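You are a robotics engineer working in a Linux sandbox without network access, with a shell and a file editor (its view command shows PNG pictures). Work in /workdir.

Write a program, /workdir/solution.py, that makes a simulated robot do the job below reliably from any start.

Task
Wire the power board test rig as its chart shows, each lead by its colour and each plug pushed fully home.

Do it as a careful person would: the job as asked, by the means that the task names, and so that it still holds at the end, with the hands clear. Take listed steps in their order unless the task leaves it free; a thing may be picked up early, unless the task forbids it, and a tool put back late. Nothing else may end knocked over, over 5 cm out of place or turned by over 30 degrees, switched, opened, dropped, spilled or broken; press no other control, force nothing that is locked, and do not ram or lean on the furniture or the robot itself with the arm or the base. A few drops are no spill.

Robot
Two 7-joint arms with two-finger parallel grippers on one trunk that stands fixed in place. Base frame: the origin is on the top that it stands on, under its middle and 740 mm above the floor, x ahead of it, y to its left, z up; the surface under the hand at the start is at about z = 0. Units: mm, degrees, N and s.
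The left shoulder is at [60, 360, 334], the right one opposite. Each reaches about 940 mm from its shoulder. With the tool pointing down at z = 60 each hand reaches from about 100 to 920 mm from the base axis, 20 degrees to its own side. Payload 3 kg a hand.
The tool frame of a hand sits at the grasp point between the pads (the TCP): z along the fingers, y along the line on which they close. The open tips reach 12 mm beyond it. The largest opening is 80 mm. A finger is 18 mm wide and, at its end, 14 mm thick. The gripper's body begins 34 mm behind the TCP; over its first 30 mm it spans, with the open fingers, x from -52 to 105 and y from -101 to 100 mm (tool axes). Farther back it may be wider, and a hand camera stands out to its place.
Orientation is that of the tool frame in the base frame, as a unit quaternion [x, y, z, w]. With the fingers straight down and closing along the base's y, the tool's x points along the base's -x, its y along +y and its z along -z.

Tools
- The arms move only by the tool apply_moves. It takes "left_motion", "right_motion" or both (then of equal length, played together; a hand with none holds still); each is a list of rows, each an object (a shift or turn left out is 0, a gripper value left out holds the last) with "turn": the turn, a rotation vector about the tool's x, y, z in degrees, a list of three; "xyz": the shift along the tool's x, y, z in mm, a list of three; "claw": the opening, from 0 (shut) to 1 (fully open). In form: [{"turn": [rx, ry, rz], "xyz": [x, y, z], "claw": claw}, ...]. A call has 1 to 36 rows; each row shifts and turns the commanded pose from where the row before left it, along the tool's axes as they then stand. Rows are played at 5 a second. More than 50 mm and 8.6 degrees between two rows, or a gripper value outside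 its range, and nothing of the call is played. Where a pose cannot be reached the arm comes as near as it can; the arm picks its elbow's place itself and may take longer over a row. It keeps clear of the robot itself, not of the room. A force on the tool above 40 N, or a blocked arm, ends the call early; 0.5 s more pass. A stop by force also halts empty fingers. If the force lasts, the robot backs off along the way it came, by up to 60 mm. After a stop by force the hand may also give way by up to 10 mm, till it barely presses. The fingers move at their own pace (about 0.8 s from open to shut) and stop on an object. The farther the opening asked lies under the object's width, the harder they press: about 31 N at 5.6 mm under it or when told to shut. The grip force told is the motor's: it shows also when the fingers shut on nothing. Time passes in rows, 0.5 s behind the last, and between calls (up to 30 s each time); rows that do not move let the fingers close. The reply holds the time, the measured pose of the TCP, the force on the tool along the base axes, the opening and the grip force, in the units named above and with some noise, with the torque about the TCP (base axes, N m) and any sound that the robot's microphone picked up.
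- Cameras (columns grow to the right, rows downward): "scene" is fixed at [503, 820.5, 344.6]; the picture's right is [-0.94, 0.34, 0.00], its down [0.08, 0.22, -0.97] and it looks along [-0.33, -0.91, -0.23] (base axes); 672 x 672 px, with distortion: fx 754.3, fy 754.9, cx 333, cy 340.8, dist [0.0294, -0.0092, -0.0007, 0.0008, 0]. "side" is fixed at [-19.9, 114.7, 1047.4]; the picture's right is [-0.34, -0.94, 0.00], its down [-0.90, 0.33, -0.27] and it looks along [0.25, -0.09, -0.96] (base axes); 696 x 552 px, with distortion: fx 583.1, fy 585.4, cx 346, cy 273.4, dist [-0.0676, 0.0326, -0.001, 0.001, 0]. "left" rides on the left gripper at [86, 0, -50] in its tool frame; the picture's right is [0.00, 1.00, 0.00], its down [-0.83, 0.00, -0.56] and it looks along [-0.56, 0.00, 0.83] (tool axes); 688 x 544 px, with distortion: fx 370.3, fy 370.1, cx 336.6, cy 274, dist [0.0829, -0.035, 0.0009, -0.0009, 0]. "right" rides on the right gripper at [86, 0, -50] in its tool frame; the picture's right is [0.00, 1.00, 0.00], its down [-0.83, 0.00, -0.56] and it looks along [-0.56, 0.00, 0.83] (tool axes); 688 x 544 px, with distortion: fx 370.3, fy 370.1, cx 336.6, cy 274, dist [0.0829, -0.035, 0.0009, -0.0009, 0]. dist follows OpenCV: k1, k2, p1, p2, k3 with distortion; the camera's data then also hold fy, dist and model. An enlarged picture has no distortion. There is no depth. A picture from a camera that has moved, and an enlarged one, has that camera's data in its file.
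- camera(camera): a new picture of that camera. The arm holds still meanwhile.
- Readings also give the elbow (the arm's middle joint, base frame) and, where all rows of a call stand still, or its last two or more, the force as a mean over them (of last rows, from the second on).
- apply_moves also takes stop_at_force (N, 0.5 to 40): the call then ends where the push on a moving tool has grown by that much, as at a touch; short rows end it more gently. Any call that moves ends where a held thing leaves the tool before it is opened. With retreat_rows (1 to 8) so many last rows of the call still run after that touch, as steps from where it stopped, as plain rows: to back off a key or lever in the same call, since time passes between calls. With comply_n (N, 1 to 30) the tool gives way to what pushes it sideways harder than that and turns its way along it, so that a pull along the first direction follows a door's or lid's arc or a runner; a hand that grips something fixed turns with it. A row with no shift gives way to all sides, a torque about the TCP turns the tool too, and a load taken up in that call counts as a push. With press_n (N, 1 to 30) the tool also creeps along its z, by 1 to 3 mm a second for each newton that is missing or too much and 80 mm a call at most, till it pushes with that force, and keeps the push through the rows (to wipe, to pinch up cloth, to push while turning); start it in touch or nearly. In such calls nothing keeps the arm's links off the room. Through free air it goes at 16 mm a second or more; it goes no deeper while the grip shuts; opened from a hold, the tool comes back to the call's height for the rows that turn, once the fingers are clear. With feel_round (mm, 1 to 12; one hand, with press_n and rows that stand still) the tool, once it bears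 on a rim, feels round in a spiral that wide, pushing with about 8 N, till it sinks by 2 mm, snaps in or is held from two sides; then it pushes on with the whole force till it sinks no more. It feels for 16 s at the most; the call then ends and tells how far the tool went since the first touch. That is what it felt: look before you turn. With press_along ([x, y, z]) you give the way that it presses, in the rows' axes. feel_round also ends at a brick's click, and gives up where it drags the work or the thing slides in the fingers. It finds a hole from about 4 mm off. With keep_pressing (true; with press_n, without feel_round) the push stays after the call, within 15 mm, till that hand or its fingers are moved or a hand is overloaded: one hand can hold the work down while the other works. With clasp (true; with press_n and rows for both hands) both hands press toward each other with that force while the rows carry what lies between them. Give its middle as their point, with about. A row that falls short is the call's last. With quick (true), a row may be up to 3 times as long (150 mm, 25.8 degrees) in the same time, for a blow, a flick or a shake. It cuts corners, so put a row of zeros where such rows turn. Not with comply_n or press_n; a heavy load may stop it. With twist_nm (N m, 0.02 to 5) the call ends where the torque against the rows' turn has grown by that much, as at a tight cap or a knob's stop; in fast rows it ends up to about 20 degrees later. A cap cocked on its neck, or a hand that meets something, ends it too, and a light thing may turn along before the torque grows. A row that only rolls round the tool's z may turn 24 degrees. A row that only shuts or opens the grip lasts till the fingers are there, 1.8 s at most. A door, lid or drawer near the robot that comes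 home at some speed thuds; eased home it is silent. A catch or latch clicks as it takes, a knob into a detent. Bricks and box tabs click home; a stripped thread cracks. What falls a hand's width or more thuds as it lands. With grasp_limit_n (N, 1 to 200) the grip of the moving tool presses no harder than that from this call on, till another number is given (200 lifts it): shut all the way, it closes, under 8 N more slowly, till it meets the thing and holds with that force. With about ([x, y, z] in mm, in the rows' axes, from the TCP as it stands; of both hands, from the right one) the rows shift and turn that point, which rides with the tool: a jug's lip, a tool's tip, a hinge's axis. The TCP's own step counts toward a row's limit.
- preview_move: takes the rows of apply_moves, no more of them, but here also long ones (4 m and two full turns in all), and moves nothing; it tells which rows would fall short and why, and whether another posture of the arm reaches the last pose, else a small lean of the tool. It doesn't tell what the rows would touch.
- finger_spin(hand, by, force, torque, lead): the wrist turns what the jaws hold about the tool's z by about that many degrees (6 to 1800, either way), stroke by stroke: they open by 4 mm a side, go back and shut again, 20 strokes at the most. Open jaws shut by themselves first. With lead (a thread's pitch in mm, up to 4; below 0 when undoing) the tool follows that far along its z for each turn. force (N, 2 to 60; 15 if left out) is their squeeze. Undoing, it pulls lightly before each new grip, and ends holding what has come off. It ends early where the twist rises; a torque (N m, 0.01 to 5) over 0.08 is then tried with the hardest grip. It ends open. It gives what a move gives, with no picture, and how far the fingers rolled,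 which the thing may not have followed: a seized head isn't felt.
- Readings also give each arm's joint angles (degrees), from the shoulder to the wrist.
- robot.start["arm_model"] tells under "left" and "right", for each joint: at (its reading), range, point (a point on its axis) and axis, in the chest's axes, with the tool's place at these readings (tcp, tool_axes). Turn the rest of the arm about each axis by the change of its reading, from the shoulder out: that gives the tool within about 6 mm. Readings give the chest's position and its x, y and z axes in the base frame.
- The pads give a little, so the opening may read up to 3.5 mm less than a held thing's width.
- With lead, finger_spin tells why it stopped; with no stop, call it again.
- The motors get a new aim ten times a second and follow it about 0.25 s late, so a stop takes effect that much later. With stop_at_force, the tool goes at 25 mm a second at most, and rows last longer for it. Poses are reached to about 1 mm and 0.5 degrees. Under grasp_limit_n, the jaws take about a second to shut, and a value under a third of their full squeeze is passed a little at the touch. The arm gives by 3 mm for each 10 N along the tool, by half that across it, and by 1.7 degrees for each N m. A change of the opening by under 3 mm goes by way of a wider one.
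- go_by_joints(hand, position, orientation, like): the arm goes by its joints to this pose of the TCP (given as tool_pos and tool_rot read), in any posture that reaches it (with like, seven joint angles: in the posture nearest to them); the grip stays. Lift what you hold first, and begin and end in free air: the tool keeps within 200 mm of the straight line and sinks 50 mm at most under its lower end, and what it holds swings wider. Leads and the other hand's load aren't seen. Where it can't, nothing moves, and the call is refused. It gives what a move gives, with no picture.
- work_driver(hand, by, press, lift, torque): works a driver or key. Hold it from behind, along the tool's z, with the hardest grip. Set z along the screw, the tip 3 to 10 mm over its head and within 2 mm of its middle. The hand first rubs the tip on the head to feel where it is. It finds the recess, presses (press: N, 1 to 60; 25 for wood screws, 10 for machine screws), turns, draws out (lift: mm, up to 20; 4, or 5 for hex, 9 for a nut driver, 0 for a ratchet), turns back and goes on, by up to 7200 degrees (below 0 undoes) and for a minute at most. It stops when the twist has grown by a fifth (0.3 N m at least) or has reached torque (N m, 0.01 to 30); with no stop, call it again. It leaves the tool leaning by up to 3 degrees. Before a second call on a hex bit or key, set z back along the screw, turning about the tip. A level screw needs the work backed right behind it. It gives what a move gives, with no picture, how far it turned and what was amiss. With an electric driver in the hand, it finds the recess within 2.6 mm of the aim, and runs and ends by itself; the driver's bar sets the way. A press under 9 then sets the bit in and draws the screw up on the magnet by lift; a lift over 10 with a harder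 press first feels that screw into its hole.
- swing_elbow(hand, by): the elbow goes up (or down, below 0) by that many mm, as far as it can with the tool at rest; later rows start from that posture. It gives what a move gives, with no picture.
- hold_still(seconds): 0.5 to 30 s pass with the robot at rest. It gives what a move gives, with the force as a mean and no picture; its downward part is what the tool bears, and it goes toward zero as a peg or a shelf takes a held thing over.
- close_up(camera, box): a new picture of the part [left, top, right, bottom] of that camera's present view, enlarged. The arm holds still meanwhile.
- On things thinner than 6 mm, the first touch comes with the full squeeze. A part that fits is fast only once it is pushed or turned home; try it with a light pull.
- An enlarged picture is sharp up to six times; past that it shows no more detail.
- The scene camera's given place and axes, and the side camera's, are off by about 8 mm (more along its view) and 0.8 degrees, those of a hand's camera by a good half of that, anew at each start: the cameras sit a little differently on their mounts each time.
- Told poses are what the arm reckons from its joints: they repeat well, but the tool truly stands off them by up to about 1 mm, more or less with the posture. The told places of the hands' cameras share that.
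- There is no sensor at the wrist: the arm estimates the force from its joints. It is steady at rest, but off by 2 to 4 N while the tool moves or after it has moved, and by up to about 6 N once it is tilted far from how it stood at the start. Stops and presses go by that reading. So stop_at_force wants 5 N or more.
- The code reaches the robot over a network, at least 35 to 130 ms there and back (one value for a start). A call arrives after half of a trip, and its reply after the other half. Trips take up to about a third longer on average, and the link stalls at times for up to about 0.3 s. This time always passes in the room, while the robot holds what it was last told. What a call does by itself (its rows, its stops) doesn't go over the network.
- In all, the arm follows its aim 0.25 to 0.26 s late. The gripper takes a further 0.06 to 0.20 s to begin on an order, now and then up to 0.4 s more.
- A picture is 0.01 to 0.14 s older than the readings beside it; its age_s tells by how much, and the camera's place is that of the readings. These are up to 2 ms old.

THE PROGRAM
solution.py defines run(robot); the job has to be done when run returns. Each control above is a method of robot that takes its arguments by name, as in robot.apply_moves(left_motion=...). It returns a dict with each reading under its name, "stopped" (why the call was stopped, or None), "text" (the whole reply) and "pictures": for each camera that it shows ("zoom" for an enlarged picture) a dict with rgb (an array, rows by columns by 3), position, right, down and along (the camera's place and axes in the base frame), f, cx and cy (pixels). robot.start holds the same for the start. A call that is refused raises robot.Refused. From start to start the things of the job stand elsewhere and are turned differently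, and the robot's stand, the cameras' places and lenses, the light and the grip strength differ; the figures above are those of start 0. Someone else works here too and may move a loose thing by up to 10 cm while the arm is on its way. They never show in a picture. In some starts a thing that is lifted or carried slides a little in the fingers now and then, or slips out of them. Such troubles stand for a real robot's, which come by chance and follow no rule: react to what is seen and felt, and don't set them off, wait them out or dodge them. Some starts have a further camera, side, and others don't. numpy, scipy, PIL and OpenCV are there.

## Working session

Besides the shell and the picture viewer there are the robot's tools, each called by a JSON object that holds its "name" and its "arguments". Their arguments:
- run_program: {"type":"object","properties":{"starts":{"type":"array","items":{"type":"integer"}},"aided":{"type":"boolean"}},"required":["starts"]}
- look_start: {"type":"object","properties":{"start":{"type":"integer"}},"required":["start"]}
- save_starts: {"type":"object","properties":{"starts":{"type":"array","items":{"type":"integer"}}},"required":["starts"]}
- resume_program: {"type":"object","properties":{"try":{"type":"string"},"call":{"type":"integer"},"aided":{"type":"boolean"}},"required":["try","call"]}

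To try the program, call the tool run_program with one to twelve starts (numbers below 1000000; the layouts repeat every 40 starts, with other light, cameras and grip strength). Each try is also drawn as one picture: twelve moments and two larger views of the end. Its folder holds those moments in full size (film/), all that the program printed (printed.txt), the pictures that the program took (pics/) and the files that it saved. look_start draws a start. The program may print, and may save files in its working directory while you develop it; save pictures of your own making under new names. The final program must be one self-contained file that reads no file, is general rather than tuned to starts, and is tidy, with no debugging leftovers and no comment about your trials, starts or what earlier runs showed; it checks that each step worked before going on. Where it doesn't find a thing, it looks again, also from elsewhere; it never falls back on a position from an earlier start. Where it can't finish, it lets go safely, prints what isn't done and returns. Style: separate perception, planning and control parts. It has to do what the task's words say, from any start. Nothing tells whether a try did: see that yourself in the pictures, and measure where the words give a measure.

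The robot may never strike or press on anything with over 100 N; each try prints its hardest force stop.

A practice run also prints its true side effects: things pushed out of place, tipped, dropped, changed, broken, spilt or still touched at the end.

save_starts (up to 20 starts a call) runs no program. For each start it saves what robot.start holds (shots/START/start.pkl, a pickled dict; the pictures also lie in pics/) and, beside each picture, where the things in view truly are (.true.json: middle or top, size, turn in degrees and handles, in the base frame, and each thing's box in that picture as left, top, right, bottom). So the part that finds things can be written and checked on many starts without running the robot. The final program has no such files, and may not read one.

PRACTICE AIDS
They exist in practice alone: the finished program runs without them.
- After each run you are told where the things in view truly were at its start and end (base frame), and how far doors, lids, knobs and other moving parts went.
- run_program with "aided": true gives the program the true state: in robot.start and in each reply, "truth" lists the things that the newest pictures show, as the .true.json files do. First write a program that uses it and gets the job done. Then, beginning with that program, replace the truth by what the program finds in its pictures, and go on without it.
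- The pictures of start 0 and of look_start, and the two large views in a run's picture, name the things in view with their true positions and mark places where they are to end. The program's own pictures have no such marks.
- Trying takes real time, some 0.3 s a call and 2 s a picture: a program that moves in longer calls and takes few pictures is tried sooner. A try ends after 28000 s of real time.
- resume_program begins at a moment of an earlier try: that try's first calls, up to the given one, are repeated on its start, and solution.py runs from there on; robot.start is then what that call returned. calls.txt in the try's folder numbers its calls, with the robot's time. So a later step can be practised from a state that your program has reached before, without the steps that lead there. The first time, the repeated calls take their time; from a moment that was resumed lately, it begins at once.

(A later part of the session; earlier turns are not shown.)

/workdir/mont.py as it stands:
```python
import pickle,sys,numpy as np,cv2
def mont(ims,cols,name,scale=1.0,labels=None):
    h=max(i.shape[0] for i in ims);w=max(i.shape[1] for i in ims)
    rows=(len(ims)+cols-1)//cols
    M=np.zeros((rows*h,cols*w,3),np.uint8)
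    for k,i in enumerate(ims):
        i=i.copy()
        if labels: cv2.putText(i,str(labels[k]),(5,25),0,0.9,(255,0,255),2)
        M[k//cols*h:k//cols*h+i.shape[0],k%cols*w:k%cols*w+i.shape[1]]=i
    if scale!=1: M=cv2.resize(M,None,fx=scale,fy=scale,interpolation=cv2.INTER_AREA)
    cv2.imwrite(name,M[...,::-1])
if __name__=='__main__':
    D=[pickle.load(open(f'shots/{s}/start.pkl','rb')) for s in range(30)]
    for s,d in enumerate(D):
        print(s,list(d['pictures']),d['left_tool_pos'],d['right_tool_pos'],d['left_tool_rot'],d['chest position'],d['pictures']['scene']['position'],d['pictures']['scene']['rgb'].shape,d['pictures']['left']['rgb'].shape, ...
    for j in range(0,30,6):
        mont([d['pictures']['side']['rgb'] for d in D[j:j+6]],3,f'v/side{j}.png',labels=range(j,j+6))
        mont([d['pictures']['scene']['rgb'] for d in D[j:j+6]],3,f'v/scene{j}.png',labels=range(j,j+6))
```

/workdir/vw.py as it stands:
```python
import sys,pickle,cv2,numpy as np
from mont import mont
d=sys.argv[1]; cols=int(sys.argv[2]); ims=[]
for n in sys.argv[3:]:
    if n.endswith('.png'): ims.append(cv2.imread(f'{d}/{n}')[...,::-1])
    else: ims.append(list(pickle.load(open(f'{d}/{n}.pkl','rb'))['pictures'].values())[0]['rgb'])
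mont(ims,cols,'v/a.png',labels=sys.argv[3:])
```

```bash
cd /workdir && grep -v '^  #' runs/018_start6/log.txt | grep -v "^\(red\|blue\) " | cut -c1-200 | head -90; tail -42 runs/018_start6/log.txt | grep -v '^ *File\|^    ' | cut -c1-220
```

```text
CHECKPOINT 26 [] t 33.1 cpu 0
yellow 3 [265.1 251.    5.5] 80.0 1.21 ('right', np.float64(0.72))
yellow 4 [226.1 -72.3   5.5] -100.0 1.21 ('left', np.float64(0.76))
green 7 [272.5 105.    5.5] 90.0 1.24 ('right', np.float64(0.7))
green 9 [ 278.8 -218.8    5.5] -90.0 1.27 ('left', np.float64(0.77))
black 1 [302.6 193.5   5.5] 80.0 1.12 ('right', np.float64(0.77))
black 5 [ 241.2 -230.     5.5] -90.0 1.19 ('left', np.float64(0.71))
fit [302.9 194.2   3.9] [ 16.   98.1 -10.7] 0.7586763 truth (array([ 1.8,  1.3, -1.4]), 1.8, 90)
at wall [([302.0, 188.0, 26.0], -179.0, 80), ([242.0, -163.0, 6.0], 2.0, 90)]
reach 43.0 43.38969731038246
upright [([337.0, 188.0, 59.0], -180.0, 3), ([246.0, -144.0, 6.0], -12.0, 90)]
insert [-3.7  0.  -6.5] snap stopped in row 3 (right hand): it sank and bears again, or is held from two sides; the commanded pose is now the measured one
done [([358.0, 188.0, 49.0], -180.0, 1), ([248.0, -132.0, 6.0], -19.0, 90)]
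CHECKPOINT 54 [1] t 93.8 cpu 5
yellow 3 [265.1 249.8   5.5] 80.0 1.23 ('right', np.float64(0.51))
yellow 4 [224.9 -72.3   5.5] -100.0 1.24 ('left', np.float64(0.76))
green 7 [271.2 103.8   5.5] 90.0 1.27 ('right', np.float64(0.7))
green 9 [ 278.8 -220.     5.5] -90.0 1.26 ('left', np.float64(0.77))
black 5 [ 244.9 -142.8    5.5] -110.0 1.25 ('left', np.float64(0.75))
fit [ 245.  -140.5    5.2] [-30.6 -95.2  -1.8] 0.48512647 truth (array([-0.9, -1.8, -0.6]), 1.2, 90)
at wall [([358.0, 188.0, 49.0], -180.0, 1), ([301.0, -44.0, 26.0], 79.0, 80)]
reach 43.0 42.700719767733446
upright [([358.0, 188.0, 49.0], -180.0, 1), ([337.0, -44.0, 58.0], 45.0, 5)]
insert [0.2 0.3 0.9] None stopped in row 3 (left hand): it sank and bears again, or is held from two sides; the commanded pose is now the measured one
push [ 0.2  0.4 -5.3] snap stopped in row 12 (left hand): the force on the tool changed by as much as was asked; the commanded pose now lies on the row's line, as far along as the tool got
done [([358.0, 188.0, 49.0], -180.0, 0), ([358.0, -43.0, 49.0], 44.0, 1)]
CHECKPOINT 86 [1, 5] t 150.3 cpu 10
yellow 3 [263.9 249.8   5.5] 80.0 1.19 ('right', np.float64(0.51))
yellow 4 [224.9 -73.5   5.5] -100.0 1.23 ('left', np.float64(0.76))
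green 7 [270.  100.    5.5] 90.0 1.23 ('right', np.float64(0.7))
green 9 [ 277.5 -218.8    5.5] -90.0 1.24 ('left', np.float64(0.77))
fit [ 277.3 -217.8    5.4] [ -2.  -99.8  -6.5] 0.81231534 truth (array([-0.5, -0.8, -0.2]), 4.9, 90)
at wall [([250.0, -6.0, 6.0], -18.0, 90), ([302.0, -236.0, 26.0], 4.0, 80)]
reach 43.0 43.83104868579559
upright [([257.0, -24.0, 8.0], -153.0, 74), ([337.0, -235.0, 58.0], 0.0, 4)]
insert [ 0.   0.6 -0.6] None stopped in row 3 (left hand): it sank and bears again, or is held from two sides; the commanded pose is now the measured one
push [ 0.6  1.1 -5.6] snap stopped in row 13 (left hand): the force on the tool changed by as much as was asked; the commanded pose now lies on the row's line, as far along as the tool got
done [([257.0, -30.0, 6.0], -159.0, 90), ([358.0, -234.0, 49.0], -1.0, 1)]
CHECKPOINT 118 [1, 5, 9] t 210.5 cpu 14
yellow 3 [263.9 248.5   5.5] 80.0 1.21 ('right', np.float64(0.51))
yellow 4 [223.6 -72.3   5.5] -100.0 1.22 ('left', np.float64(0.76))
green 7 [254.9 -24.7   5.5] 110.0 1.26 ('right', np.float64(0.55))
fit [256.5 -23.3   5.9] [-35.3  93.5  -2.6] 0.82169616 truth (array([2. , 0.2, 0.1]), -0.3, 90)
at wall [([303.0, -119.0, 22.0], 92.0, 89), ([358.0, -234.0, 49.0], -1.0, 1)]
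reach 43.0 45.291686598105656
upright [([335.0, -120.0, 59.0], 135.0, 2), ([358.0, -234.0, 49.0], -1.0, 0)]
insert [ 0.5  0.6 -7.2] snap stopped in row 3 (right hand): it sank and bears again, or is held from two sides; the commanded pose is now the measured one
done [([358.0, -119.0, 49.0], 135.0, 1), ([358.0, -234.0, 49.0], -1.0, 0)]
CHECKPOINT 146 [1, 5, 7, 9] t 261.7 cpu 19
yellow 3 [265.1 248.5   5.5] 80.0 1.22 ('right', np.float64(0.51))
yellow 4 [224.9 -72.3   5.5] -100.0 1.23 ('left', np.float64(0.76))
fit [226.5 -67.9   7.3] [-11.5 -99.2  -5.5] 0.7454322 truth (array([0.3, 0.1, 1.7]), 5.4, 90)
at wall [([257.0, 224.0, 6.0], -19.0, 90), ([300.0, -6.0, 25.0], 2.0, 80)]
reach 43.0 42.565238004272786
upright [([264.0, 211.0, 7.0], -155.0, 75), ([336.0, -5.0, 55.0], 0.0, 1)]
insert [-0.5  0.5 -1.1] snap stopped in row 3 (left hand): it sank and bears again, or is held from two sides; the commanded pose is now the measured one
done [([266.0, 192.0, 6.0], -167.0, 90), ([358.0, -5.0, 49.0], 0.0, 1)]
CHECKPOINT 174 [1, 4, 5, 7, 9] t 311.6 cpu 24
yellow 3 [264.9 198.5   5.5] 100.0 1.25 None
SETBACK the left hand fell short of its aim
Traceback (most recent call last):
  File "solution.py", line 1230, in work
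    self.plug_in(*choice)
    ~~~~~~~~~~~~^^^^^^^^^
  File "solution.py", line 1196, in plug_in
    sights = look_closely(hand, plan, guess.front)
  File "solution.py", line 1033, in look_closely
    hand.follow(plan.approach[1])
    ~~~~~~~~~~~^^^^^^^^^^^^^^^^^^
  File "solution.py", line 986, in follow
    raise Setback(f"the {self.name} hand fell short of its aim")
<run_path>.Setback: the left hand fell short of its aim

During handling of the above exception, another exception occurred:

Traceback (most recent call last):
  File "solution.py", line 1280, in run
    try: f(robot)
         ~^^^^^^^
  File "solution.py", line 1289, in run
    job.work()
    ~~~~~~~~^^
  File "solution.py", line 1235, in work
    hand.follow(shifted(hand.key, 100 * UP))
    ~~~~~~~~~~~^^^^^^^^^^^^^^^^^^^^^^^^^^^^^
  File "solution.py", line 984, in follow
    raise Setback(f"the {self.name} hand was {reply['stopped']}")
<run_path>.Setback: the left hand was stopped in row 2 (left hand): the force on the tool passed its limit at 44 N (the readings are from after the stop); the commanded pose is now the measured one

  #180 go_by l 0  [490.5, 330.7, 540.2] q [ 32 -24 -22 110  -8  92  12] F [1.1, -2.7, -0.9] w 16.7   t 319.7 dt 2
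red 0 [188.8 156.2   5.5] 90.0 1.2 ('right', np.float64(0.73))
red 2 [ 158.8 -163.8    5.5] -90.0 1.27 ('left', np.float64(0.66))
yellow 3 [264.9 198.5   5.5] 100.0 1.25 None
blue 6 [153.6 106.    5.5] 100.0 1.25 ('right', np.float64(0.69))
blue 8 [ 203.8 -206.2    5.5] -90.0 1.23 ('left', np.float64(0.76))
  #181 apply l 1  [490.3, 330.2, 539.9] q [ 32 -24 -22 110  -8  92  12] F [1.0, -0.9, -1.0] w 16.7   t 321.9 dt 1
  #182 go_by l 0  [258.6, -183.7, 127.6] q [ 58  23  12 121  -8  37 -15] F [2.1, -1.2, -1.1] w 16.9   t 324.0 dt 3
  #183 camera left
  #184 apply l 3  [222.2, -181.8, 100.2] q [ 61  24  12 124 -10  31  -8] F [38.0, 2.0, -0.3] w 23.6   t 325.4 dt 3
SETBACK the left hand fell short of its aim
  #185 apply l 1  [222.0, -182.5, 100.1] q [ 61  24  12 124 -11  31  -8] F [38.8, 1.1, 0.0] w 23.9   t 326.2 dt 3
  #186 apply l 4  [229.9, -179.7, 115.9] q [ 60  22  12 125 -10  33  -9] F [19.1, 0.0, -4.9] w 26.8  stopped in row 2 (left hand): the force on the tool passed its limit a t 327.2 dt 2
Traceback (most recent call last):
<run_path>.Setback: the left hand fell short of its aim

During handling of the above exception, another exception occurred:

Traceback (most recent call last):
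<run_path>.Setback: the left hand was stopped in row 2 (left hand): the force on the tool passed its limit at 44 N (the readings are from after the stop); the commanded pose is now the measured one
```

```bash
cd /workdir && ls runs/018_start6/*.pkl | xargs -n1 basename | sort -V | tr '\n' ' '; ls runs/018_start6/film; rm -f v/a.png; python3 vw.py runs/018_start6 3 p89 p177 p179 p183 film/$(ls runs/018_start6/film | tail -1) film/$(ls runs/018_start6/film | tail -3 | head -1)
```

```text
p29.pkl p31.pkl p35.pkl p37.pkl p43.pkl p48.pkl p54.pkl p57.pkl p59.pkl p63.pkl p65.pkl p71.pkl p76.pkl p86.pkl p89.pkl p91.pkl p95.pkl p97.pkl p103.pkl p108.pkl p118.pkl p121.pkl p123.pkl p127.pkl p129.pkl p135.pkl p140.pkl p146.pkl p149.pkl p151.pkl p155.pkl p157.pkl p163.pkl p168.pkl p174.pkl p177.pkl p179.pkl p183.pkl state26.pkl state54.pkl state86.pkl state118.pkl state146.pkl state174.pkl 00_0s.png
01_16s.png
02_33s.png
03_51s.png
04_90s.png
05_113s.png
06_148s.png
07_178s.png
08_212s.png
09_250s.png
10_293s.png
11_327s.png
```

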